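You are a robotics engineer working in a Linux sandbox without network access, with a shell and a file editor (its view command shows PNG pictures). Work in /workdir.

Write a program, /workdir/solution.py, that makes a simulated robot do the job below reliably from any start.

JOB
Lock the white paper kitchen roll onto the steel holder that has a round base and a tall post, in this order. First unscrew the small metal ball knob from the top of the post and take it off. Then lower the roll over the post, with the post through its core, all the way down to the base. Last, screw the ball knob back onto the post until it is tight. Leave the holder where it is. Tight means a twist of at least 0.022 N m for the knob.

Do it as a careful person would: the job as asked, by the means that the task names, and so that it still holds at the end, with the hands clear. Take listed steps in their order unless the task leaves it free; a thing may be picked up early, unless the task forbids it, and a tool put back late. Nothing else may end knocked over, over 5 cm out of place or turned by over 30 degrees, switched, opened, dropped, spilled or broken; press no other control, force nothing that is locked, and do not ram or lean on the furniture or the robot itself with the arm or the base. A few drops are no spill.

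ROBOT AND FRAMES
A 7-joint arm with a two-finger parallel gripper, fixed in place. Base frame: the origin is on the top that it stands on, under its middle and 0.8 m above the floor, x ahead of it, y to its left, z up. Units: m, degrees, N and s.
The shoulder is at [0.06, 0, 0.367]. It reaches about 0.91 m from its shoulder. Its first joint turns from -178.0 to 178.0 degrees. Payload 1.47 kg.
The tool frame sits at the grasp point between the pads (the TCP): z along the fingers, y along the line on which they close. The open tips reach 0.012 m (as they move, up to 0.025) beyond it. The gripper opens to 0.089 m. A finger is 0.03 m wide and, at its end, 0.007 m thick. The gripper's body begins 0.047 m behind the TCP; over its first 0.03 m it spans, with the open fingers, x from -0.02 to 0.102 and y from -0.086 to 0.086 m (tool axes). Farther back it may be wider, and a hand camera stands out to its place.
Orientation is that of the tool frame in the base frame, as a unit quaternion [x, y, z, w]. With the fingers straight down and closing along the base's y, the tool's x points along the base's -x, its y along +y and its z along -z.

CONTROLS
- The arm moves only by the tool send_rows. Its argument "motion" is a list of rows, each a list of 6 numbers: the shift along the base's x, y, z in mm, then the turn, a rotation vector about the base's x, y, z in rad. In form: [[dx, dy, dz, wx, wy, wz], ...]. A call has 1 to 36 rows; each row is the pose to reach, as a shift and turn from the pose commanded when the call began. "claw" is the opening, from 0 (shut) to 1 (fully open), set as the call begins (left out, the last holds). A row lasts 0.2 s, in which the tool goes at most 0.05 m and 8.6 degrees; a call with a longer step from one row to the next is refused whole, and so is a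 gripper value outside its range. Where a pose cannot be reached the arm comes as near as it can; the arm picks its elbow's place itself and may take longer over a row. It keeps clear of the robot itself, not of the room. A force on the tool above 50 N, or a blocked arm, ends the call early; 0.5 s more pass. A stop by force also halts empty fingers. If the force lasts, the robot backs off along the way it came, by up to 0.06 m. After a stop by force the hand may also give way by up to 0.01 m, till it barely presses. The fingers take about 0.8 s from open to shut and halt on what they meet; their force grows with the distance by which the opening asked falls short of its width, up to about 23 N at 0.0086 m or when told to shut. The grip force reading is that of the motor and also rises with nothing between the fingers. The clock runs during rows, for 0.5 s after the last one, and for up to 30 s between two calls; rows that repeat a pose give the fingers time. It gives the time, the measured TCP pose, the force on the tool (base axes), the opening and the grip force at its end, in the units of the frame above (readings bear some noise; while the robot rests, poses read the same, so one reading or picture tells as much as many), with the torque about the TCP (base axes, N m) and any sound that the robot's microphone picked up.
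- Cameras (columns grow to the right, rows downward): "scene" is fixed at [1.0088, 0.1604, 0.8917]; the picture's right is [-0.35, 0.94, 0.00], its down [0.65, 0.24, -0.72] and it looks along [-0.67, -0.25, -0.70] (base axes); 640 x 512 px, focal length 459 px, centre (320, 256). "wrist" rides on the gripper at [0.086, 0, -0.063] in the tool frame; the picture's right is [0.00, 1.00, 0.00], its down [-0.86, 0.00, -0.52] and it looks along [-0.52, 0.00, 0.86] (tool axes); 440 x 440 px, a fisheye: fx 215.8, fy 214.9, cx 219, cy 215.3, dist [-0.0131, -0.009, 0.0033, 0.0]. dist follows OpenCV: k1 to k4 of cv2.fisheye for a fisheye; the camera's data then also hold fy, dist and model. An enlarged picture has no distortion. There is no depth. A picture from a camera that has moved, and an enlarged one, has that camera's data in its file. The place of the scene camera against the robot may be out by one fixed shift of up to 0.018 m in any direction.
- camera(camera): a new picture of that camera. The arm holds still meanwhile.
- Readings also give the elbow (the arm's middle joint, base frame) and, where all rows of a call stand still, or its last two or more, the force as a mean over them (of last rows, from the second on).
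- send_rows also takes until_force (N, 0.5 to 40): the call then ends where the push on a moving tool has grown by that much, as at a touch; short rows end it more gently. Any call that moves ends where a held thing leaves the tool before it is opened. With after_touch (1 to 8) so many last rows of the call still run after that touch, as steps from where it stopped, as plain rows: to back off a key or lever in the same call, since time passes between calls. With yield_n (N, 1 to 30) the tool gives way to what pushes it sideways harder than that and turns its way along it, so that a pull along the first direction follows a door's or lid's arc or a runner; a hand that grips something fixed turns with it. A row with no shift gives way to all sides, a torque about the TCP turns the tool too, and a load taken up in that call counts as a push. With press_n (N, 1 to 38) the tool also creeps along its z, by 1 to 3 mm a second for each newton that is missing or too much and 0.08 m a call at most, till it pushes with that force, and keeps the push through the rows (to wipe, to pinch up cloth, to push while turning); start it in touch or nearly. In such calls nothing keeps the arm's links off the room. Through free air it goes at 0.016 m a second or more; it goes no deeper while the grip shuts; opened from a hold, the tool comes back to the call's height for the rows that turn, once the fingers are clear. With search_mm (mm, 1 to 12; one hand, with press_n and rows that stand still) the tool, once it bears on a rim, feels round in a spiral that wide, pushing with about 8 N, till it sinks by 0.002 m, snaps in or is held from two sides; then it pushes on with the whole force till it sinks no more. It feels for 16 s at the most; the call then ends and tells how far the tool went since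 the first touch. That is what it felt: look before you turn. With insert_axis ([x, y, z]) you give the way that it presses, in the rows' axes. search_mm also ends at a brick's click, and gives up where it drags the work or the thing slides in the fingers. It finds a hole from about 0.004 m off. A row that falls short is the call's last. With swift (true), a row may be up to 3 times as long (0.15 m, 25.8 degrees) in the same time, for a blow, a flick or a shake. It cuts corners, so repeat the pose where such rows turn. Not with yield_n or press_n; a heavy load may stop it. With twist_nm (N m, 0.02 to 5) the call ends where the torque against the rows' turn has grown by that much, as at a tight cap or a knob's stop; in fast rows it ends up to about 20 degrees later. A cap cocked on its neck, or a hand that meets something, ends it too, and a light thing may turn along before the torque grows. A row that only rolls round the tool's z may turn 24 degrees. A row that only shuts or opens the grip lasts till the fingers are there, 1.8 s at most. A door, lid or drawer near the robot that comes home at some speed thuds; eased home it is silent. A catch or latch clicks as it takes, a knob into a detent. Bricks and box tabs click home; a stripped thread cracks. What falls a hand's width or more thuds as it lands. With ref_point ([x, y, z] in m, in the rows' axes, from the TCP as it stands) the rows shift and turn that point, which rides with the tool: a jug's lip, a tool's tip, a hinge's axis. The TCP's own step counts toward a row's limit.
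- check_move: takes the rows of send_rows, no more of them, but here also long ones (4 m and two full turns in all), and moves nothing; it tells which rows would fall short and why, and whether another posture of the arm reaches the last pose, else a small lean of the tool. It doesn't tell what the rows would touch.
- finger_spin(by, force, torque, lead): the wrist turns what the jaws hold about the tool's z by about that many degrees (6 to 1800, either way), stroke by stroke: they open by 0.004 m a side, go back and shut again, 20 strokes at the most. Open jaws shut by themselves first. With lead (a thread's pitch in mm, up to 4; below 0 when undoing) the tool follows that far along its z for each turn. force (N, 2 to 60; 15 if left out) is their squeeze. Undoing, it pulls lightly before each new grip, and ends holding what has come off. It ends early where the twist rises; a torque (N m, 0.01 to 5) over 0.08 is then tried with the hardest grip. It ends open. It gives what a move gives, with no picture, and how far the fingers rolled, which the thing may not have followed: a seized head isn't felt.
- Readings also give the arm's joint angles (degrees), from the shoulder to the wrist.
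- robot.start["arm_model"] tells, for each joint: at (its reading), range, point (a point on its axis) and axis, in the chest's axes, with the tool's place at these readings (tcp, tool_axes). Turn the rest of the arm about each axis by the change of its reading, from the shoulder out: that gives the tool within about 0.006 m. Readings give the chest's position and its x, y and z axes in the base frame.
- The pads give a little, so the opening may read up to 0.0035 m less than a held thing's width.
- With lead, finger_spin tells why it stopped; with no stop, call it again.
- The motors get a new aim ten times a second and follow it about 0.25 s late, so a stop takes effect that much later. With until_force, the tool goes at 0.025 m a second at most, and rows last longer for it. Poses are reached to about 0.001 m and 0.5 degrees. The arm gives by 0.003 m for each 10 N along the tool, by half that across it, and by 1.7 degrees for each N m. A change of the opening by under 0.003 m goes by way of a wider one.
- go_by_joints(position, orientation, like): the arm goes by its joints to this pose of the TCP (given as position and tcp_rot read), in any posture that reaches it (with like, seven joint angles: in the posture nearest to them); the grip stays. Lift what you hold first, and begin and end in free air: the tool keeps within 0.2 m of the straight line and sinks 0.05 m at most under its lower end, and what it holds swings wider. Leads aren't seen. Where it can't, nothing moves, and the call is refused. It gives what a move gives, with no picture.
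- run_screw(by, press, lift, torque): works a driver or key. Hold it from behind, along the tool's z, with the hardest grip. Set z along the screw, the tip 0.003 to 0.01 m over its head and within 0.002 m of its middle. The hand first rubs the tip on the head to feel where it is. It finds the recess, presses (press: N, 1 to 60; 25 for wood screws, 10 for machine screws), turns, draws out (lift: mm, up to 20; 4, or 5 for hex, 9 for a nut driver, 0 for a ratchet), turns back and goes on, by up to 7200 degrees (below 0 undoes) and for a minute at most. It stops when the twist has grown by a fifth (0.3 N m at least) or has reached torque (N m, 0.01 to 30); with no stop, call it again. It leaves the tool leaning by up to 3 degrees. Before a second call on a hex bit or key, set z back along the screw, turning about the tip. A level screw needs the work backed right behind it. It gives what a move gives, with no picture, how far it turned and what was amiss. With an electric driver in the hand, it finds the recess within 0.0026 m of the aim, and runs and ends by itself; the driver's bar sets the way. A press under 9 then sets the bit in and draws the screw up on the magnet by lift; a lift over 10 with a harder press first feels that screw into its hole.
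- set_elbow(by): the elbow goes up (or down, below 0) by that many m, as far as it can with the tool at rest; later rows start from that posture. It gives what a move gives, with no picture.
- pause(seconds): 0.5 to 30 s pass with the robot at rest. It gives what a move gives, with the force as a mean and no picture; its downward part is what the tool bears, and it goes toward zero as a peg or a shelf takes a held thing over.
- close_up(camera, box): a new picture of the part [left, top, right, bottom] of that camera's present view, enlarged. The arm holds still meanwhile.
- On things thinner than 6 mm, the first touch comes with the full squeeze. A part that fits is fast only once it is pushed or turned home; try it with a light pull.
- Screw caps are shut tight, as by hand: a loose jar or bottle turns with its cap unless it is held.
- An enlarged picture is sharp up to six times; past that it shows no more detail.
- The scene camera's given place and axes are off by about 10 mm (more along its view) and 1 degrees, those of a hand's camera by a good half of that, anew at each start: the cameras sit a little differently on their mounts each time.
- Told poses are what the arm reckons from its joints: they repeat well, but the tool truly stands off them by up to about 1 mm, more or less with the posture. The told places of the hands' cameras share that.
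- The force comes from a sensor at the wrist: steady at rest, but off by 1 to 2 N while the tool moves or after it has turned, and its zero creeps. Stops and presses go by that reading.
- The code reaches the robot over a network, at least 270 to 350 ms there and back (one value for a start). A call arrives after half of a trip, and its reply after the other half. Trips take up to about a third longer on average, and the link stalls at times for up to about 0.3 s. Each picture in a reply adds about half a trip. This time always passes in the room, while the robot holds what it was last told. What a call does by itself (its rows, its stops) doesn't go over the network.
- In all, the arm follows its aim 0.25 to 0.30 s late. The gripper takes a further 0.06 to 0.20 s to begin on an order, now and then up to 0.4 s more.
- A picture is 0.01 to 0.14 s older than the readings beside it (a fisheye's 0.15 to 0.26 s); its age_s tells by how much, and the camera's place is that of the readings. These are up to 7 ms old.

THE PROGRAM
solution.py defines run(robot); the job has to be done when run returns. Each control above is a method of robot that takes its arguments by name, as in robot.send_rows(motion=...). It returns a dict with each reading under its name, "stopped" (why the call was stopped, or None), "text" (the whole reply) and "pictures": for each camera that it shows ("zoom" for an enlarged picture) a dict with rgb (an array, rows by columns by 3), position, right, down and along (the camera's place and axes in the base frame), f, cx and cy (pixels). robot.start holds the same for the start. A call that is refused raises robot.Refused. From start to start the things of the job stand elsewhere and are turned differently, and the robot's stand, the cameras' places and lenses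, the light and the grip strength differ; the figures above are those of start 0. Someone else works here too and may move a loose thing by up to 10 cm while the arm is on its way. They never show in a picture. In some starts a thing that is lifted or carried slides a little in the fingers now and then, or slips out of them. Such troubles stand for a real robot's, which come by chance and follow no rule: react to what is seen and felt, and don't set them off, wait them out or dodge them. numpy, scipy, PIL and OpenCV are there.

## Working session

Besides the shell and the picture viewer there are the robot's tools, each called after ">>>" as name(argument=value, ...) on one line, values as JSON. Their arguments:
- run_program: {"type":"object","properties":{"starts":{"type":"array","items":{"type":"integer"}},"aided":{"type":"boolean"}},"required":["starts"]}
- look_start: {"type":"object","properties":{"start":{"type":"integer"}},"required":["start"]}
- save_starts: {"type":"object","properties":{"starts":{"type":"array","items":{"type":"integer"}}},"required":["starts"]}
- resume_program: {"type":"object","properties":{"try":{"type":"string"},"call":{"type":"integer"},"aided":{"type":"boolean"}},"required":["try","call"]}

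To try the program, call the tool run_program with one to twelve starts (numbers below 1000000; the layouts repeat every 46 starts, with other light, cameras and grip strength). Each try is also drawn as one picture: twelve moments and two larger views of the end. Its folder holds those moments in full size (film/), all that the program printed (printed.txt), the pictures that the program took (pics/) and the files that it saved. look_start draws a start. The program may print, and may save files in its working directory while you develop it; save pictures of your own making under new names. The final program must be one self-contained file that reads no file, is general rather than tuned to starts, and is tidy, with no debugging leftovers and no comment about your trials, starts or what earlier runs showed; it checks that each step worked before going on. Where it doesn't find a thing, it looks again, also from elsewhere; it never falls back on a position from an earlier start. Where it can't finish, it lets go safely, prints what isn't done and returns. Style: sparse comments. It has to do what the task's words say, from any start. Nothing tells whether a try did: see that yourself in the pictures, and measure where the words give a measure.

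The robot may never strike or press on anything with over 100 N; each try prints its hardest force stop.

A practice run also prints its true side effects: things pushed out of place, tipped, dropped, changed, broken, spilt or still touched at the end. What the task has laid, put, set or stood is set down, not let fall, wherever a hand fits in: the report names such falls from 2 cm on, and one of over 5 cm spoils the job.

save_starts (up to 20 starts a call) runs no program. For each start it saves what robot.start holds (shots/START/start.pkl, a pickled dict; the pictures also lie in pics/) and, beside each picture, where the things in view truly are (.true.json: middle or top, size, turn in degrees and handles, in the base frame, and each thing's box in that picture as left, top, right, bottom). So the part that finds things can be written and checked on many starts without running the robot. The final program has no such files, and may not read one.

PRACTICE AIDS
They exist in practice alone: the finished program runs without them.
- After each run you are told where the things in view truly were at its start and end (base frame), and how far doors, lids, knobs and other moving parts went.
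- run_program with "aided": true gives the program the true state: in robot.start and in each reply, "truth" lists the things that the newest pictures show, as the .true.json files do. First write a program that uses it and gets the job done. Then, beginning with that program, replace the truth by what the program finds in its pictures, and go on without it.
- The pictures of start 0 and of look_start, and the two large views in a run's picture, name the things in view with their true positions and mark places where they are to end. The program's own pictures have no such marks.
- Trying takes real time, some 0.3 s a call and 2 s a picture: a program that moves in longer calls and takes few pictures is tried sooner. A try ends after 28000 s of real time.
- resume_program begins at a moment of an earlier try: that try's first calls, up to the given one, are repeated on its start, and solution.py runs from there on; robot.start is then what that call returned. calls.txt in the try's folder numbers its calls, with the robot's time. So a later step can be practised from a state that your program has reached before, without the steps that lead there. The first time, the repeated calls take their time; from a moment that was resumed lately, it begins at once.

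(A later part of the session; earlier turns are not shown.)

```bash
cd /workdir; ls; ls runs; cat parts/vision.py; cat parts/motion.py
```

```text
__pycache__
dev.py
mont.py
off.py
parts
pics
pr.sh
runs
shots
solution.py
start0
t1.py
tab.py
003_start8
004_start8
005_start8
006_start8
007_start8
008_start8
009_start8
010_start8
011_start0
011_start11
011_start14
011_start15
011_start16
011_start17
011_start26
011_start31
011_start34
011_start4
011_start5
011_start6
import cv2
import numpy as np
from scipy.optimize import least_squares
from scipy.spatial.transform import Rotation as Rot

UP = np.array([0.0, 0.0, 1.0])


def unit(v):
    return v / (np.linalg.norm(v, axis=-1, keepdims=True) + 1e-12)


def at(p, z):
    return np.array([p[0], p[1], z])


def apart(a, b):
    return float(np.hypot(a[0] - b[0], a[1] - b[1]))


def wrap(angle):
    return (angle + 180.0) % 360.0 - 180.0


class Shape:
    """A round body: rows of (radius, height, part) from its foot up; part 0 is not looked for."""

    def __init__(self, profile, marks=(), grain=48):
        rows = np.array(profile, float)
        self.r, self.z, self.part = rows[:, 0], rows[:, 1], rows[:, 2].astype(int)
        self.marks, self.grain = marks, grain
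        faces = unit(np.c_[np.diff(self.z), -np.diff(self.r)])
        self.faces = np.vstack([[0, -1], faces, [0, 1]])

    def outline(self, foot, axis, eye, fine=1):
        """Points, tangents and parts of the outline that an eye sees."""
        sight = eye - foot
        high = sight @ axis
        e1 = unit(sight - high * axis + 1e-9 * np.cross(axis, [1.0, 0.3, 0.0]))
        frame = np.array([e1, np.cross(axis, e1), axis])
        far = sight @ e1
        a = (np.arange(self.grain * fine) + 0.5) * 2 * np.pi / (self.grain * fine)
        c, s = np.cos(a), np.sin(a)
        out = []

        def ring(r, z, part, keep):
            out.append(np.c_[r * c, r * s, z + 0 * c, -s, c, 0 * c, part + 0 * c][keep])

        for i, (r, z, part) in enumerate(zip(self.r, self.z, self.part)):
            lo, hi = self.faces[i], self.faces[i + 1]
            if part and lo[0] * hi[1] - lo[1] * hi[0] > 0:
                front = [n[0] * (far * c - r) + n[1] * (high - z) > 0 for n in (lo, hi)]
                ring(r, z, part, front[0] != front[1])
            if part and i + 1 < len(self.r) and hi[0] > 0.1:
                cos = (r - hi[1] / hi[0] * (high - z)) / max(far, 1e-6)
                dr, dz = self.r[i + 1] - r, self.z[i + 1] - z
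                n = int(np.clip(np.hypot(dr, dz) / r * self.grain / 8, 1, 14) * fine)
                t = (np.arange(n) + 0.5) / n
                for sin in (np.sqrt(1 - cos ** 2) * np.array([1, -1]) if abs(cos) < 1 else ()):
                    along = np.tile([dr * cos, dr * sin, dz, part], (n, 1))
                    out.append(np.c_[(r + t * dr) * cos, (r + t * dr) * sin, z + t * dz, along])
        for r, z, part in self.marks:
            ring(r, z, part, slice(None))
        out = np.vstack(out)
        out = out[~self.hides(out[:, :3], np.array([far, 0, high]))]
        return foot + out[:, :3] @ frame, unit(out[:, 3:6]) @ frame, out[:, 6].astype(int)

    def hides(self, points, eye):
        ray = eye - points
        rise = np.where(np.abs(ray[:, 2:]) < 1e-6, 1e-6, ray[:, 2:])
        ends = (self.z - points[:, 2:]) / rise
        lo, hi = np.minimum(ends[:, :-1], ends[:, 1:]), np.maximum(ends[:, :-1], ends[:, 1:])
        near = -np.sum(points[:, :2] * ray[:, :2], 1) / (np.sum(ray[:, :2] ** 2, 1) + 1e-12)
        t = np.hstack([ends, np.clip(near[:, None], lo, hi)])
        q = points[:, None] + t[..., None] * ray[:, None]
        solid = np.hstack([self.r + 0 * ends, np.interp(q[:, len(self.r):, 2], self.z, self.r)])
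        return np.any((t > 1e-3) & (t < 1) & (np.hypot(q[..., 0], q[..., 1]) < solid - 2e-4), 1)


class View:
    """A picture with its camera; mount is the camera's shift and turn against what it tells."""

    def __init__(self, picture, mount):
        self.pic, self.mount = picture, mount
        self.rgb = np.asarray(picture["rgb"])
        self.told_eye = np.array(picture["position"], float)
        self.told_axes = np.array([picture[k] for k in ("right", "down", "along")], float)
        self.fisheye = picture.get("model") == "fisheye"
        h, w = self.rgb.shape[:2]
        self.valid = np.zeros((h, w), np.float32)
        self.valid[3:-3, 3:-3] = 1
        if self.fisheye:
            v, u = np.mgrid[:h, :w]
            self.valid *= (np.hypot(u - w / 2, v - h / 2) < 0.505 * w) & (v < 0.86 * h)
        tone = np.sqrt(self.rgb.astype(np.float32) + 10)
        tone = cv2.GaussianBlur(tone, (0, 0), 0.7 if self.fisheye else 0.9)
        self.gx = cv2.Sobel(tone, cv2.CV_32F, 1, 0, scale=1 / 8)
        self.gy = cv2.Sobel(tone, cv2.CV_32F, 0, 1, scale=1 / 8)
        slope = np.sqrt((self.gx ** 2 + self.gy ** 2).mean(2))
        self.faint = float(np.clip(4 * np.percentile(slope[self.valid > 0], 25), 0.05, 0.16))

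    @property
    def eye(self):
        return self.told_eye + self.mount[:3] @ self.told_axes

    @property
    def axes(self):
        return Rot.from_rotvec(self.mount[3:]).as_matrix() @ self.told_axes

    def project(self, points):
        q = (points - self.eye) @ self.axes.T
        p = self.pic
        if self.fisheye:
            r = np.hypot(q[..., 0], q[..., 1]) + 1e-9
            t = np.minimum(np.arctan2(r, q[..., 2]), 1.5)
            k, t2 = p["dist"], t * t
            scale = t * (1 + t2 * (k[0] + t2 * (k[1] + t2 * (k[2] + t2 * k[3])))) / r
        else:
            scale = 1 / np.maximum(q[..., 2], 1e-3)
        return np.stack([p["cx"] - 0.5 + p["f"] * q[..., 0] * scale,
                         p["cy"] - 0.5 + p.get("fy", p["f"]) * q[..., 1] * scale], -1)

    @staticmethod
    def sample(image, uv):
        return cv2.remap(image, np.atleast_2d(uv[..., 0]).astype(np.float32),
                         np.atleast_2d(uv[..., 1]).astype(np.float32), cv2.INTER_LINEAR)

    def sees(self, points):
        return self.sample(self.valid, self.project(np.atleast_2d(points)))[0] > 0.5

    def normals(self, points, tangents):
        d = unit(self.project(points + 1e-4 * tangents) - self.project(points))
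        return np.c_[d[:, 1], -d[:, 0]]

    def grain(self, blur):
        """The edges' direction as a doubled angle, of length 1 where it is clear."""
        xx, yy, xy = [cv2.GaussianBlur(m.mean(2), (0, 0), blur)
                      for m in (self.gx ** 2, self.gy ** 2, self.gx * self.gy)]
        weight = self.valid / (xx + yy + self.faint ** 2)
        return np.dstack([(xx - yy) * weight, 2 * xy * weight, self.valid])

    def edges(self, uv, normals, reach):
        """Distance along each normal to the likeliest edge, and that edge's strength (0 to 1)."""
        steps = np.arange(-int(reach) - 2, int(reach) + 3)
        line = uv[:, None] + steps[:, None] * normals[:, None]
        gx, gy = self.sample(self.gx, line), self.sample(self.gy, line)
        nx, ny = normals[:, :1, None], normals[:, 1:, None]
        across = np.sqrt(((gx * nx + gy * ny) ** 2).mean(2))
        along = np.sqrt(((gx * ny - gy * nx) ** 2).mean(2))
        left, mid, right = across[:, :-2], across[:, 1:-1], across[:, 2:]
        clean = np.maximum(mid - 2 * along[:, 1:-1], 0)
        strength = clean / (clean + self.faint) * (mid >= left) * (mid > right)
        strength = strength * self.sample(self.valid, line)[:, 1:-1]
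        k = np.argmax(strength * np.exp(-0.5 * (steps[1:-1] / reach) ** 2), 1)
        i = np.arange(len(k))
        bend = np.minimum(left[i, k] - 2 * mid[i, k] + right[i, k], -1e-6)
        return steps[1:-1][k] + np.clip(0.5 * (left - right)[i, k] / bend, -0.5, 0.5), strength[i, k]


def search(view, shape, centre, span, step, axis=UP, blur=1.0, keep=4, gap=0.04, where=None):
    """The places around centre, at its height, whose outline fits best: (score, foot), best first."""
    field = view.grain(blur)
    cells = int(np.ceil(span / (10 * step) - 0.5))
    within = np.mgrid[-4.5:5, -4.5:5, 0:1].reshape(3, -1).T * step
    scores, feet = [], []
    for cell in np.mgrid[-cells:cells + 1, -cells:cells + 1, 0:1].reshape(3, -1).T * 10 * step:
        foot = centre + cell
        if np.linalg.norm(cell) > span + 7 * step or (where and not where(foot)):
            continue
        if not view.sees(foot + np.outer([shape.z[0], shape.z[-1]], axis)).any():
            continue
        points, tangents, part = shape.outline(foot, axis, view.eye)
        n = view.normals(points, tangents)
        got = view.sample(field, view.project(points + within[:, None]))
        agree = got[..., 0] * (n[:, 0] ** 2 - n[:, 1] ** 2) + got[..., 1] * 2 * n[:, 0] * n[:, 1]
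        parts = [agree[:, part == k].sum(1) / (0.5 * got[:, part == k, 2].sum(1) + 0.5 * np.sum(part == k) + 2)
                 for k in np.unique(part)]
        scores.append(0.6 * np.mean(parts, 0) + 0.4 * np.min(parts, 0))
        feet.append(foot + within)
    found = []
    if scores:
        scores, feet = np.concatenate(scores), np.vstack(feet)
        while len(found) < keep and scores.max() > 0:
            best = int(np.argmax(scores))
            found.append((float(scores[best]), feet[best]))
            scores[np.linalg.norm(feet - feet[best], axis=1) < gap] = -1
    return found


def fit(views, shape, foot, axis=UP, shift=(0.01, 0.01, 0.01), tilt=0.0, reach=4.0, use=None):
    """Pull a shape's outline onto the edges nearby. Gives its foot, its axis and the share matched."""
    middle = 0.5 * (shape.z[0] + shape.z[-1])
    pivot = foot + middle * axis
    across = unit(np.cross(axis, np.eye(3)[np.argmin(np.abs(axis))]))
    hinges = np.array([across, np.cross(axis, across)])
    spread = np.r_[shift, np.radians([tilt, tilt])]
    x = np.zeros(5)
    for width in list(np.geomspace(reach, 1.6, 6)) + [1.6]:
        centre = pivot + x[:3] * spread[:3]
        now = Rot.from_rotvec(x[3:] * spread[3:] @ hinges).apply(axis)
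        rows, gaps, weights, hits = [], [], [], []
        for view in views:
            points, tangents, _ = shape.outline(centre - middle * now, now, view.eye, fine=3)
            keep = view.sees(points) & (use(view, points) if use else True)
            if keep.sum() < 8:
                continue
            points, n = points[keep], view.normals(points[keep], tangents[keep])
            uv = view.project(points)
            gap, strength = view.edges(uv, n, width)
            moves = list(np.eye(3)) + [np.cross(h, points - centre) for h in hinges]
            slopes = [np.sum((view.project(points + 1e-5 * m) - uv) * n, 1) / 1e-5 for m in moves]
            rows.append(np.array(slopes).T * spread)
            gaps.append(gap)
            weights.append(strength)
            hits.append((np.abs(gap) < 1.3) & (strength > 0.3))
        if not rows:
            return foot, axis, 0.0
        rows, gaps, weights = np.vstack(rows), np.concatenate(gaps), np.concatenate(weights)
        dx = np.zeros(5)
        for soft in (0.6 * width, 0.4 * width, 0.3 * width, 0.3 * width):
            w = weights / (1 + ((gaps - rows @ dx) / soft) ** 2) ** 2 * 0.3
            dx = np.linalg.solve(rows.T @ (w[:, None] * rows) + np.eye(5), rows.T @ (w * gaps) - x)
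        x += dx
    now = Rot.from_rotvec(x[3:] * spread[3:] @ hinges).apply(axis)
    return pivot + x[:3] * spread[:3] - middle * now, now, float(np.concatenate(hits).mean())


class Trouble(Exception):
    pass


def lean_to(direction, start=-UP):
    """The smallest turn that takes start to direction."""
    hinge = np.cross(start, direction)
    return Rot.from_rotvec(unit(hinge) * np.arctan2(np.linalg.norm(hinge), start @ direction))


class Arm:
    """Moves in absolute poses. A twist of 0 has the hand's camera on the side away from the robot."""

    def __init__(self, robot):
        self.robot = robot
        self.hub = np.array(robot.start["chest position"]) + robot.start["arm_model"]["point"][1]
        self.read(robot.start)

    def read(self, reply):
        self.reply = reply
        self.p = np.array(reply["position"], float)
        self.R = Rot.from_quat(reply["tcp_rot"])
        self.opening = reply["opening"]
        self.force = np.array(reply.get("mean force", reply["contact_force"]), float)
        self.torque = np.array(reply["ft_torque"], float)
        return reply

    def polar(self, p):
        return np.degrees(np.arctan2(p[1] - self.hub[1], p[0] - self.hub[0])), apart(p, self.hub)

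    def place(self, bearing, radius, z):
        a = np.radians(bearing)
        return at(self.hub + radius * np.array([np.cos(a), np.sin(a), 0]), z)

    def outward(self, p):
        return unit(at(p - self.hub, 0))

    def hand(self, p, twist, lean=0.0):
        """The orientation with the fingers down, or leaning outward by lean degrees."""
        yaw = Rot.from_euler("z", self.polar(p)[0] + 180 - twist, degrees=True)
        return Rot.from_rotvec(np.cross(self.outward(p), UP) * np.radians(lean)) * yaw * Rot.from_quat([0, 1, 0, 0])

    def split(self, p, R):
        lean = lean_to(R.apply(UP))
        x = (lean.inv() * R).apply([1, 0, 0])
        return wrap(self.polar(p)[0] - np.degrees(np.arctan2(x[1], x[0]))), lean.as_rotvec()

    @property
    def twist(self):
        joint = self.reply["joint angles"][6]
        return joint + wrap(self.split(self.p, self.R)[0] - joint)

    def rows(self, poses):
        return [[float(v) for v in np.r_[(p - self.p) * 1000, (R * self.R.inv()).as_rotvec()]] for p, R in poses]

    def send(self, poses, jaws=None, **options):
        if jaws is not None:
            options["claw"] = float(np.clip(jaws / JAWS, 0, 1))
        while poses:
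            n = 1
            while n < min(36, len(poses)) and (poses[n][1] * self.R.inv()).magnitude() < 2.9:
                n += 1
            stopped = self.read(self.robot.send_rows(motion=self.rows(poses[:n]), **options))["stopped"]
            if stopped:
                return stopped
            poses = poses[n:]
        return None

    def line(self, p, R=None, step=0.02, spin=6.0, hold=1, **options):
        """Straight to a pose; gives the reason if the move was stopped."""
        turn = np.zeros(3) if R is None else (R * self.R.inv()).as_rotvec()
        n = int(np.ceil(max(np.linalg.norm(p - self.p) / step, np.degrees(np.linalg.norm(turn)) / spin, 1)))
        parts = [(i + 1) / n for i in range(n)] + [1.0] * hold
        return self.send([(self.p + t * (p - self.p), Rot.from_rotvec(t * turn) * self.R) for t in parts], **options)

    def arc(self, p, R, step=0.035, spin=7.0, **options):
        """Round the robot's front to a pose, easing in and out and never winding the wrist up."""
        a = np.r_[self.polar(self.p), self.p[2], self.twist, self.split(self.p, self.R)[1]]
        twist, lean = self.split(p, R)
        b = np.r_[self.polar(p), p[2], twist, lean]
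        d = b - a
        length = np.hypot(np.radians(d[0]) * max(a[1], b[1]), np.hypot(d[1], d[2]))
        angle = abs(d[0] - d[3]) + np.degrees(np.linalg.norm(d[4:]))
        n = int(np.ceil(max(length / step, angle / spin, abs(d[0]) / spin, 1)))
        pace = np.minimum(np.minimum(np.arange(1, n + 3), np.arange(n + 2, 0, -1)), 3)
        poses = []
        for t in list(np.cumsum(pace) / pace.sum()) + [1.0]:
            c = a + t * d
            q = self.place(*c[:3])
            poses.append((q, Rot.from_rotvec(c[4:]) * self.hand(q, c[3])))
        return self.send(poses, **options)

    def settle(self, p, R):
        for _ in range(3):
            if np.linalg.norm(p - self.p) < 0.0004 and (R * self.R.inv()).magnitude() < 0.005:
                break
            self.line(p, R, step=0.005, spin=2.0)

    def jaws(self, width):
        self.send([(self.p, self.R)] * 6, jaws=width)

    def rest(self):
        self.read(self.robot.pause(seconds=0.5))
```

```bash
cd /workdir; cat solution.py; cat off.py; cat mont.py; cat tab.py; cat pr.sh; cat shots/0/pics/000_scene.true.json | head -c 3000
```

```text
import sys; sys.path.insert(0,'/workdir')
JAWS=0.089
exec(open('/workdir/parts/vision.py').read()+open('/workdir/parts/motion.py').read())
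import json
def run(robot):
    arm=Arm(robot); log=[]
    T={}
    def upd(o,tag):
        for t in o.get('truth',[]): T[t['name']]=t
        seen={t['name']:t for t in o.get('truth',[])}
        print(tag,'t',o.get('t'),np.round(arm.p,4),'J',arm.reply['joint angles'],'F',arm.force,'op',arm.opening,arm.reply['stopped'],arm.reply.get('sound'),[(n[-5:],seen[n]['centre'],seen[n].get('tilt')) for n in ('kitchen roll','kitchen roll stand') if n in seen])
    upd(robot.start,'start')
    def look(tag,*targets):
        o=robot.camera(camera='wrist'); upd(o,tag); v=View(o['pictures']['wrist'],np.zeros(6))
        for P,h in targets:
            u=np.clip(v.project(np.array(P)),h,440-h)
            robot.close_up(camera='wrist',box=[int(u[0]-h),int(u[1]-h),int(u[0]+h),int(u[1]+h)])
    H=np.array(T['kitchen roll stand']['centre'])
    p=at(H,0.42); arm.arc(p,arm.hand(p,0)); look('high')
    H=np.array(T['kitchen roll stand']['centre'])
    p=at(H,0.33)
    for tw in (90,0,-90):
        arm.arc(p,arm.hand(p,tw)); look('cal',(at(H,0.275),50),(at(H,0.0),52))
    C=np.array(T['kitchen roll']['centre'])
    p=at(H,0.38); arm.line(p)
    b,r=arm.polar(C)
    lean=float(np.clip((r-0.715)*215,0,40))
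    g=arm.place(b,r-0.032,0.229); R=arm.hand(g,-90,lean); z=R.apply(UP)
    g=arm.place(b,r-0.040-0.02*np.sin(np.radians(lean)),0.229-0.01*np.sin(np.radians(lean)))
    arm.arc(g-0.12*z,R,jaws=0.066); look('roll high')
    C=np.array(T['kitchen roll']['centre']); b,r=arm.polar(C)
    lean=float(np.clip((r-0.715)*215,0,40))
    g=arm.place(b,r-0.034-0.01*np.sin(np.radians(lean)),0.229-0.02*np.sin(np.radians(lean))); R=arm.hand(g,-90,lean); z=R.apply(UP)
    print('lean',lean,'g',g)
    arm.line(g-0.05*z,R); look('roll hover',(at(C,0.225),100))
    if apart(T['kitchen roll']['centre'],C)>0.003: print('MOVED'); return
    arm.line(g,R,step=0.005,until_force=4); upd(arm.reply,'down')
    arm.jaws(0); upd(arm.reply,'shut')
    q=arm.place(b,min(r-0.034,0.64),0.26)
    arm.line(arm.p-0.02*z,step=0.005); upd(arm.reply,'lift')
    arm.arc(q,arm.hand(q,-90),step=0.015,spin=3); look('lifted',(arm.p+R.apply([0,0,0]),110))
    q=arm.place(b,min(r-0.034,0.58),0.53); arm.arc(q,arm.hand(q,-90)); look('up')
    q=arm.place(arm.polar(H)[0],arm.polar(H)[1]+0.03,0.53); arm.arc(q,arm.hand(q,90)); look('over',(arm.p+[0,0,-0.2],60))
    o=robot.camera(camera='scene'); upd(o,'scene')
import json,sys,numpy as np,cv2,pickle
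from PIL import Image
def load(path):
    d=json.load(open(path.replace('.png','.json'))); d['rgb']=np.array(Image.open(path).convert('RGB')); return d
def draw(view,items,scale=1):
    im=cv2.resize(view.rgb,None,fx=scale,fy=scale,interpolation=cv2.INTER_CUBIC).copy()
    for k,(shape,foot,axis) in enumerate(items):
        p,t,_=shape.outline(foot,axis,view.eye,fine=2)
        for u in (view.project(p)+0.5)*scale-0.5:
            if np.abs(u).max()<5000: cv2.circle(im,(int(round(u[0])),int(round(u[1]))),1,[(255,0,0),(0,255,0),(0,200,255),(255,0,255)][k%4],-1)
    return im
def sheet(ims,out,cols=3):
    h=max(i.shape[0] for i in ims); w=max(i.shape[1] for i in ims)
    M=np.zeros((h*((len(ims)+cols-1)//cols),w*min(cols,len(ims)),3),np.uint8)
    for k,i in enumerate(ims): M[h*(k//cols):h*(k//cols)+i.shape[0],w*(k%cols):w*(k%cols)+i.shape[1]]=i
    Image.fromarray(M).save(out)
import sys
from PIL import Image, ImageDraw
def mont(files,out,cols=3,cell=None):
    ims=[Image.open(f).convert('RGB') for f in files]
    if cell: ims=[i.resize((cell,int(i.height*cell/i.width)),Image.LANCZOS) for i in ims]
    w=max(i.width for i in ims); h=max(i.height for i in ims)
    M=Image.new('RGB',(w*min(cols,len(ims)),h*((len(ims)+cols-1)//cols)))
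    for k,i in enumerate(ims):
        M.paste(i,(w*(k%cols),h*(k//cols))); ImageDraw.Draw(M).text((w*(k%cols)+3,h*(k//cols)+3),'/'.join(files[k].split('/')[-3::2]),fill=(255,0,0))
    M.save(out)
if __name__=='__main__':
    mont(sys.argv[4:],sys.argv[1],int(sys.argv[2]),int(sys.argv[3]) or None)
import pickle,json,glob,numpy as np
from PIL import Image
ids=sorted(int(p.split('/')[1]) for p in glob.glob('shots/*'))
import os
ids=[i for i in ids if os.path.exists(f'shots/{i}/start.pkl')]
for i in ids:
    s=pickle.load(open(f'shots/{i}/start.pkl','rb'))
    th={}
    for c in ('wrist','scene'):
        for t in json.load(open(f'shots/{i}/pics/000_{c}.true.json'))['things']: th[t['name']]=t
    sc=s['pictures']['scene']
    print(i,'tcp',s['position'],s['tcp_rot'],'cam',sc['position'],sc['f'])
    for n,t in th.items(): print('     ',n,t['centre'],t['size'],t['foot_top_z'],t['yaw'], t['tilt'])
for k in range(0,len(ids),9):
    im=Image.new('RGB',(640*3,512*3))
    for j,i in enumerate(ids[k:k+9]):
        s=pickle.load(open(f'shots/{i}/start.pkl','rb'))
        im.paste(Image.fromarray(s['pictures']['scene']['rgb']),(640*(j%3),512*(j//3)))
    im.save(f'pics/m{k//9}.png')
sed -e 's/| joints allow[^|]*//' -e 's/| joint angles[^|]*//' -e 's/; the commanded pose now.*//' $1/printed.txt | cut -c1-${2:-330}
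{"time_s": 0.0, "things": [{"name": "kitchen roll stand", "centre": [0.302, -0.07, 0.138], "size": [0.148, 0.148, 0.275], "yaw": -73.0, "tilt": 0, "foot_top_z": [0.0, 0.275], "box": [299, 237, 357, 336]}, {"name": "kitchen roll", "centre": [0.739, -0.04, 0.113], "size": [0.099, 0.099, 0.225], "yaw": 85.0, "tilt": 0, "foot_top_z": [0.0, 0.225], "box": [218, 399, 289, 512]}, {"name": "knob", "centre": [0.302, -0.07, 0.275], "size": [0.031, 0.033, 0.025], "yaw": -73.0, "tilt": 0, "foot_top_z": [0.263, 0.288], "box": [324, 222, 339, 237]}]}
```

```bash
cd /workdir; python3 tab.py | grep -v knob | cut -c1-150; ls runs/011_start0/pics; cat runs/011_start0/printed.txt | cut -c1-260; cat runs/011_start0/calls.txt | cut -c1-150
```

```text
0 tcp [0.2556, -0.2694, 0.5326] [0.0, 1.0, 0.0, 0.0] cam [1.0088 0.1604 0.8917] 458.8
      kitchen roll stand [0.302, -0.07, 0.138] [0.148, 0.148, 0.275] [0.0, 0.275] -73.0 0
      kitchen roll [0.739, -0.04, 0.113] [0.099, 0.099, 0.225] [0.0, 0.225] 85.0 0
1 tcp [0.3484, -0.3045, 0.5596] [0.001, 1.0, 0.0, 0.0] cam [0.8447 0.3211 0.8562] 462.7
      kitchen roll stand [0.416, -0.01, 0.138] [0.148, 0.148, 0.275] [0.0, 0.275] 139.0 0
      kitchen roll [0.643, 0.051, 0.113] [0.099, 0.099, 0.225] [0.0, 0.225] 43.0 0
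2 tcp [0.3128, -0.069, 0.5082] [0.0, 1.0, 0.0, -0.001] cam [0.6905 0.3799 0.9541] 666.5
      kitchen roll stand [0.294, -0.013, 0.138] [0.148, 0.148, 0.275] [0.0, 0.275] -112.0 0
      kitchen roll [0.641, -0.096, 0.113] [0.099, 0.099, 0.225] [0.0, 0.225] -179.0 0
3 tcp [0.3855, 0.2563, 0.5799] [0.0, 1.0, 0.0, 0.0] cam [ 0.8981 -0.2715  0.9684] 611.1
      kitchen roll stand [0.461, 0.041, 0.138] [0.148, 0.148, 0.275] [0.0, 0.275] 31.0 0
      kitchen roll [0.792, 0.086, 0.113] [0.099, 0.099, 0.225] [0.0, 0.225] 127.0 0
4 tcp [0.3108, -0.0769, 0.5474] [0.0, 1.0, 0.0, 0.0] cam [ 0.5887 -0.9187  0.8945] 703.4
      kitchen roll stand [0.231, -0.045, 0.138] [0.148, 0.148, 0.275] [0.0, 0.275] -121.0 0
      kitchen roll [0.426, 0.015, 0.113] [0.099, 0.099, 0.225] [0.0, 0.225] -141.0 0
5 tcp [0.393, -0.1758, 0.5823] [0.0, 1.0, 0.0, 0.0] cam [1.1046 0.4221 0.7685] 499.3
      kitchen roll stand [0.326, -0.042, 0.138] [0.148, 0.148, 0.275] [0.0, 0.275] 9.0 0
      kitchen roll [0.83, 0.033, 0.113] [0.099, 0.099, 0.225] [0.0, 0.225] 31.0 0
6 tcp [0.0633, -0.424, 0.5318] [0.0, 1.0, -0.001, 0.0] cam [-0.7389 -0.2975  1.1015] 703.4
      kitchen roll stand [0.149, -0.18, 0.138] [0.148, 0.148, 0.275] [0.0, 0.275] 63.0 0
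      kitchen roll [0.47, -0.444, 0.113] [0.099, 0.099, 0.225] [0.0, 0.225] -126.0 0
7 tcp [0.3725, -0.2488, 0.5912] [0.001, 1.0, 0.0, 0.0] cam [ 0.0901 -0.6569  0.9059] 703.4
      kitchen roll stand [0.251, 0.032, 0.138] [0.148, 0.148, 0.275] [0.0, 0.275] 71.0 0
      kitchen roll [0.742, 0.027, 0.113] [0.099, 0.099, 0.225] [0.0, 0.225] 134.0 0
8 tcp [0.4452, -0.1688, 0.4944] [0.001, 1.0, 0.0, 0.0] cam [0.758  0.4362 0.8778] 641.7
      kitchen roll stand [0.445, 0.049, 0.138] [0.148, 0.148, 0.275] [0.0, 0.275] 171.0 0
      kitchen roll [0.661, -0.024, 0.113] [0.099, 0.099, 0.225] [0.0, 0.225] 60.0 0
9 tcp [0.3758, -0.0773, 0.5151] [0.0, 1.0, -0.001, 0.0] cam [ 0.5963 -0.6576  0.7608] 654.4
      kitchen roll stand [0.445, 0.016, 0.138] [0.148, 0.148, 0.275] [0.0, 0.275] -73.0 0
      kitchen roll [0.778, 0.067, 0.113] [0.099, 0.099, 0.225] [0.0, 0.225] -142.0 0
10 tcp [0.4056, 0.25, 0.4983] [0.0, 1.0, 0.0, 0.0] cam [0.9268 0.0461 0.9195] 485.5
      kitchen roll stand [0.363, 0.056, 0.138] [0.148, 0.148, 0.275] [0.0, 0.275] 79.0 0
      kitchen roll [0.628, -0.031, 0.113] [0.099, 0.099, 0.225] [0.0, 0.225] -122.0 0
11 tcp [0.3869, -0.0628, 0.5682] [0.0, 1.0, -0.001, 0.0] cam [ 0.8888 -0.7033  1.2664] 703.4
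      kitchen roll stand [0.366, 0.008, 0.138] [0.148, 0.148, 0.275] [0.0, 0.275] -15.0 0
      kitchen roll [0.869, 0.049, 0.113] [0.099, 0.099, 0.225] [0.0, 0.225] -66.0 0
12 tcp [0.3904, -0.2076, 0.5922] [0.0, 1.0, 0.0, 0.0] cam [ 0.1384 -0.6258  0.7599] 694.6
      kitchen roll stand [0.397, -0.043, 0.138] [0.148, 0.148, 0.275] [0.0, 0.275] 151.0 0
      kitchen roll [0.572, 0.022, 0.113] [0.099, 0.099, 0.225] [0.0, 0.225] -85.0 0
13 tcp [0.4007, 0.2314, 0.5007] [0.0, 1.0, 0.0, 0.0] cam [0.8946 0.407  1.0013] 589.7
      kitchen roll stand [0.3, -0.022, 0.138] [0.148, 0.148, 0.275] [0.0, 0.275] 1.0 0
      kitchen roll [0.776, -0.044, 0.113] [0.099, 0.099, 0.225] [0.0, 0.225] 26.0 0
14 tcp [0.3615, -0.2843, 0.5046] [0.0, 1.0, 0.002, 0.002] cam [-0.4092 -0.0225  1.0638] 464.7
      kitchen roll stand [0.001, -0.29, 0.138] [0.148, 0.148, 0.275] [0.0, 0.275] 114.0 0
      kitchen roll [0.083, 0.348, 0.113] [0.099, 0.099, 0.225] [0.0, 0.225] 66.0 0
15 tcp [0.4229, 0.1134, 0.5343] [-0.001, 1.0, -0.002, 0.0] cam [-0.2104  0.8674  0.9705] 703.4
      kitchen roll stand [0.227, -0.012, 0.138] [0.148, 0.148, 0.275] [0.0, 0.275] -123.0 0
      kitchen roll [0.729, 0.01, 0.113] [0.099, 0.099, 0.225] [0.0, 0.225] 81.0 0
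16 tcp [0.4736, -0.1845, 0.5415] [-0.001, 1.0, 0.0, 0.0] cam [-0.524  -0.4233  0.8069] 505.3
      kitchen roll stand [0.096, -0.301, 0.138] [0.148, 0.148, 0.275] [0.0, 0.275] 11.0 0
      kitchen roll [0.003, 0.372, 0.113] [0.099, 0.099, 0.225] [0.0, 0.225] -89.0 0
17 tcp [0.3031, -0.2864, 0.4972] [0.0, 1.0, -0.001, 0.0] cam [ 1.1781 -0.2518  0.8843] 545.3
      kitchen roll stand [0.286, -0.005, 0.138] [0.148, 0.148, 0.275] [0.0, 0.275] 79.0 0
      kitchen roll [0.834, 0.093, 0.113] [0.099, 0.099, 0.225] [0.0, 0.225] -139.0 0
18 tcp [0.2647, -0.2545, 0.5578] [0.0, 1.0, 0.001, 0.0] cam [-0.0365 -0.931   0.96  ] 471.0
      kitchen roll stand [0.014, -0.231, 0.138] [0.148, 0.148, 0.275] [0.0, 0.275] 110.0 0
      kitchen roll [0.084, -0.668, 0.113] [0.099, 0.099, 0.225] [0.0, 0.225] -100.0 0
19 tcp [0.3704, -0.1003, 0.5454] [0.0, 1.0, 0.0, 0.001] cam [0.6465 0.4908 0.8623] 703.4
      kitchen roll stand [0.341, 0.058, 0.138] [0.148, 0.148, 0.275] [0.0, 0.275] 73.0 0
      kitchen roll [0.553, -0.031, 0.113] [0.099, 0.099, 0.225] [0.0, 0.225] -63.0 0
21 tcp [0.2098, -0.4166, 0.5374] [0.0, 1.0, 0.0, 0.0] cam [ 0.7522 -0.4224  0.7763] 645.5
      kitchen roll stand [0.063, -0.257, 0.138] [0.148, 0.148, 0.275] [0.0, 0.275] 70.0 0
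      kitchen roll [0.09, 0.313, 0.113] [0.099, 0.099, 0.225] [0.0, 0.225] 68.0 0
22 tcp [0.4885, 0.1896, 0.5304] [0.001, 1.0, 0.0, 0.0] cam [ 0.745  -0.4386  0.8514] 669.3
      kitchen roll stand [0.388, 0.06, 0.138] [0.148, 0.148, 0.275] [0.0, 0.275] 175.0 0
      kitchen roll [0.685, 0.044, 0.113] [0.099, 0.099, 0.225] [0.0, 0.225] 167.0 0
23 tcp [0.3015, 0.1083, 0.5108] [0.0, 1.0, 0.0, 0.0] cam [ 0.5186 -0.5012  0.9374] 672.6
      kitchen roll stand [0.488, -0.044, 0.138] [0.148, 0.148, 0.275] [0.0, 0.275] 104.0 0
      kitchen roll [0.773, 0.1, 0.113] [0.099, 0.099, 0.225] [0.0, 0.225] -118.0 0
24 tcp [0.3596, 0.1086, 0.4877] [0.0, 1.0, 0.0, 0.0] cam [0.2353 0.4921 0.9113] 703.4
      kitchen roll stand [0.336, 0.024, 0.138] [0.148, 0.148, 0.275] [0.0, 0.275] -176.0 0
      kitchen roll [0.555, -0.034, 0.113] [0.099, 0.099, 0.225] [0.0, 0.225] 142.0 0
25 tcp [-0.0531, -0.4201, 0.4947] [0.0, 1.0, 0.0, 0.0] cam [-0.612  -0.8201  1.013 ] 703.4
      kitchen roll stand [0.051, -0.209, 0.138] [0.148, 0.148, 0.275] [0.0, 0.275] -97.0 0
      kitchen roll [0.018, -0.425, 0.113] [0.099, 0.099, 0.225] [0.0, 0.225] -156.0 0
26 tcp [-0.3101, 0.3435, 0.4657] [0.0, 1.0, 0.0, 0.0] cam [0.5645 0.5913 0.7307] 619.3
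      kitchen roll stand [0.009, 0.622, 0.138] [0.148, 0.148, 0.275] [0.0, 0.275] -110.0 0
      kitchen roll [0.059, 0.284, 0.113] [0.099, 0.099, 0.225] [0.0, 0.225] -161.0 0
27 tcp [0.3421, -0.3322, 0.5178] [0.0, 1.0, 0.0, 0.0] cam [0.8531 0.3441 0.8306] 540.9
      kitchen roll stand [0.43, -0.05, 0.138] [0.148, 0.148, 0.275] [0.0, 0.275] -178.0 0
      kitchen roll [0.688, -0.052, 0.113] [0.099, 0.099, 0.225] [0.0, 0.225] 26.0 0
28 tcp [0.4279, -0.1766, 0.5483] [-0.001, 1.0, 0.0, 0.0] cam [0.6586 0.4283 1.0349] 616.7
      kitchen roll stand [0.382, -0.039, 0.138] [0.148, 0.148, 0.275] [0.0, 0.275] 67.0 0
      kitchen roll [0.825, 0.018, 0.113] [0.099, 0.099, 0.225] [0.0, 0.225] 54.0 0
29 tcp [0.4203, 0.0083, 0.5251] [0.0, 1.0, 0.001, 0.001] cam [0.5409 0.539  1.0264] 515.8
      kitchen roll stand [0.286, -0.03, 0.138] [0.148, 0.148, 0.275] [0.0, 0.275] -73.0 0
      kitchen roll [0.846, -0.092, 0.113] [0.099, 0.099, 0.225] [0.0, 0.225] 48.0 0
30 tcp [0.2641, 0.2415, 0.5086] [0.0, 1.0, 0.0, 0.0] cam [0.8124 0.6436 1.2739] 703.4
      kitchen roll stand [0.425, -0.017, 0.138] [0.148, 0.148, 0.275] [0.0, 0.275] 69.0 0
      kitchen roll [0.739, -0.036, 0.113] [0.099, 0.099, 0.225] [0.0, 0.225] -89.0 0
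31 tcp [0.3107, 0.2106, 0.4908] [0.0, 1.0, 0.0, 0.0] cam [0.1544 0.5671 0.7465] 695.1
      kitchen roll stand [0.537, 0.032, 0.138] [0.148, 0.148, 0.275] [0.0, 0.275] -109.0 0
      kitchen roll [0.847, -0.055, 0.113] [0.099, 0.099, 0.225] [0.0, 0.225] 151.0 0
32 tcp [0.3905, -0.0313, 0.5514] [-0.001, 1.0, 0.0, 0.001] cam [0.563  0.4774 0.9716] 640.6
      kitchen roll stand [0.467, -0.007, 0.138] [0.148, 0.148, 0.275] [0.0, 0.275] 20.0 0
      kitchen roll [0.777, -0.017, 0.113] [0.099, 0.099, 0.225] [0.0, 0.225] -149.0 0
33 tcp [0.3167, 0.0504, 0.5527] [0.0, 1.0, 0.001, 0.001] cam [ 0.8596 -0.5327  0.7782] 636.0
      kitchen roll stand [0.446, 0.068, 0.138] [0.148, 0.148, 0.275] [0.0, 0.275] 82.0 0
      kitchen roll [0.765, 0.006, 0.113] [0.099, 0.099, 0.225] [0.0, 0.225] 36.0 0
34 tcp [0.2892, 0.3611, 0.5713] [0.001, 1.0, 0.0, 0.001] cam [ 0.7914 -0.0128  0.9781] 516.1
      kitchen roll stand [-0.011, 0.424, 0.138] [0.148, 0.148, 0.275] [0.0, 0.275] -42.0 0
      kitchen roll [0.083, -0.215, 0.113] [0.099, 0.099, 0.225] [0.0, 0.225] 109.0 0
35 tcp [0.3975, 0.1925, 0.5581] [-0.001, 1.0, 0.0, 0.0] cam [0.9501 0.0819 0.7281] 638.7
      kitchen roll stand [0.451, 0.405, 0.138] [0.148, 0.148, 0.275] [0.0, 0.275] -52.0 0
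      kitchen roll [0.259, 0.16, 0.113] [0.099, 0.099, 0.225] [0.0, 0.225] 175.0 0
000_scene.json
000_scene.png
000_wrist.json
000_wrist.png
003_wrist.json
003_wrist.png
005_wrist.json
005_wrist.png
007_zoom.json
007_zoom.png
008_zoom.json
008_zoom.png
011_wrist.json
011_wrist.png
012_zoom.json
012_zoom.png
013_zoom.json
013_zoom.png
016_wrist.json
016_wrist.png
017_zoom.json
017_zoom.png
018_zoom.json
018_zoom.png
022_wrist.json
022_wrist.png
024_wrist.json
024_wrist.png
025_zoom.json
025_zoom.png
032_wrist.json
032_wrist.png
033_zoom.json
033_zoom.png
035_wrist.json
035_wrist.png
039_wrist.json
039_wrist.png
040_zoom.json
040_zoom.png
041_scene.json
041_scene.png
start t 0.0 [ 0.2556 -0.2694  0.5326] J [-61.6, -24.2, 5.3, 106.2, 2.2, 97.9, 123.5] F [0. 0. 0.] op 0.0888 None None [(' roll', [0.739, -0.04, 0.113], 0), ('stand', [0.302, -0.07, 0.138], 0)]
high t None [ 0.3017 -0.0706  0.4199] J [-12.1, -45.3, -2.7, 138.8, -1.9, 86.5, 2.2] F [ 0.5  0.  -2.9] op 0.0888 None None [(' roll', [0.739, -0.04, 0.113], 0), ('stand', [0.302, -0.07, 0.138], 0)]
cal t None [ 0.302  -0.0694  0.3304] J [-37.0, -47.9, 16.9, 153.3, 12.9, 73.9, 76.8] F [ 0.5  0.1 -1.8] op 0.0888 None None [(' roll', [0.739, -0.04, 0.113], 0), ('stand', [0.302, -0.07, 0.138], 0)]
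cal t None [ 0.3024 -0.0697  0.3296] J [-13.5, -45.7, -2.3, 153.7, -1.4, 72.1, 1.8] F [ 0.4  0.2 -2.7] op 0.0888 None None [(' roll', [0.739, -0.04, 0.113], 0), ('stand', [0.302, -0.07, 0.138], 0)]
cal t None [ 0.3018 -0.0705  0.3301] J [9.6, -49.5, -20.8, 153.4, -16.0, 74.6, -73.8] F [ 0.5  0.1 -2.7] op 0.0888 None None [(' roll', [0.739, -0.04, 0.113], 0), ('stand', [0.302, -0.07, 0.138], 0)]
roll high t None [ 0.6997 -0.0376  0.3483] J [10.5, 37.9, -23.3, 62.6, 14.2, 82.3, -97.3] F [ 0.3  0.  -2.2] op 0.066 None None [(' roll', [0.739, -0.04, 0.113], 0), ('stand', [0.302, -0.07, 0.138], 0)]
lean 0.0 g [ 0.70505857 -0.03800521  0.229     ]
roll hover t None [ 0.7048 -0.0373  0.2793] J [11.1, 39.4, -22.0, 71.6, 14.8, 71.6, -97.6] F [ 0.4  0.1 -2. ] op 0.066 None None [(' roll', [0.739, -0.04, 0.113], 0), ('stand', [0.302, -0.07, 0.138], 0)]
down t 37.9 [ 0.7051 -0.0385  0.2289] J [12.3, 42.3, -22.9, 75.6, 16.2, 65.4, -98.5] F [-0.2 -0.3  0. ] op 0.066 None None [(' roll', [0.739, -0.04, 0.113], 0), ('stand', [0.302, -0.07, 0.138], 0)]
shut t 40.6 [ 0.705  -0.0384  0.2293] J [12.3, 42.3, -22.9, 75.5, 16.2, 65.6, -98.5] F [ 0.07 -0.02  0.55] op 0.0304 None None [(' roll', [0.737, -0.04, 0.113], 0), ('stand', [0.302, -0.07, 0.138], 0)]
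lift t 42.7 [ 0.7055 -0.0382  0.2495] J [12.0, 41.3, -22.9, 73.8, 15.6, 68.2, -98.1] F [ 0.  -0.2 -2. ] op 0.0304 None None [(' roll', [0.737, -0.04, 0.133], 0), ('stand', [0.302, -0.07, 0.138], 0)]
lifted t None [ 0.6984 -0.0375  0.2601] J [12.2, 39.1, -22.8, 75.6, 15.5, 68.5, -98.7] F [-0.1 -0.2 -1.7] op 0.0304 None None [(' roll', [0.73, -0.038, 0.143], 1), ('stand', [0.302, -0.07, 0.138], 0)]
up t None [ 0.6388 -0.0344  0.5295] J [2.1, 40.0, -19.8, 25.4, 14.1, 115.6, -93.7] F [ 0.1 -0.2 -2.1] op 0.03 None None [(' roll', [0.671, -0.035, 0.412], 1), ('stand', [0.302, -0.07, 0.138], 0)]
over t None [ 0.3307 -0.0781  0.53  ] J [6.8, -35.0, -13.5, 113.1, -7.8, 101.0, 100.4] F [ 0.   0.1 -1.2] op 0.03 None None [(' roll', [0.299, -0.07, 0.413], 0), ('stand', [0.302, -0.07, 0.138], 0)]
scene t None [ 0.3307 -0.0781  0.53  ] J [6.8, -35.0, -13.5, 113.1, -7.8, 101.0, 100.4] F [ 0.   0.1 -1.2] op 0.03 None None [(' roll', [0.299, -0.07, 0.413], 0), ('stand', [0.302, -0.07, 0.138], 0)]
1 6.2 s send_rows
2 6.6 s camera
3 10.9 s send_rows
4 11.4 s camera
5 12.2 s close_up
6 12.8 s close_up
7 17.1 s send_rows
8 17.6 s camera
9 18.2 s close_up
10 18.9 s close_up
11 23.2 s send_rows
12 23.8 s camera
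13 24.4 s close_up
14 24.9 s close_up
15 26.9 s send_rows
16 30.8 s send_rows
17 31.2 s camera
18 33.3 s send_rows
19 33.8 s camera
20 34.4 s close_up
21 37.9 s send_rows
22 40.6 s send_rows
23 42.7 s send_rows
24 44.4 s send_rows
25 44.9 s camera
26 45.5 s close_up
27 48.8 s send_rows
28 49.1 s camera
29 55.2 s send_rows
30 57.3 s send_rows
31 57.8 s camera
32 58.4 s close_up
33 59.0 s camera
```

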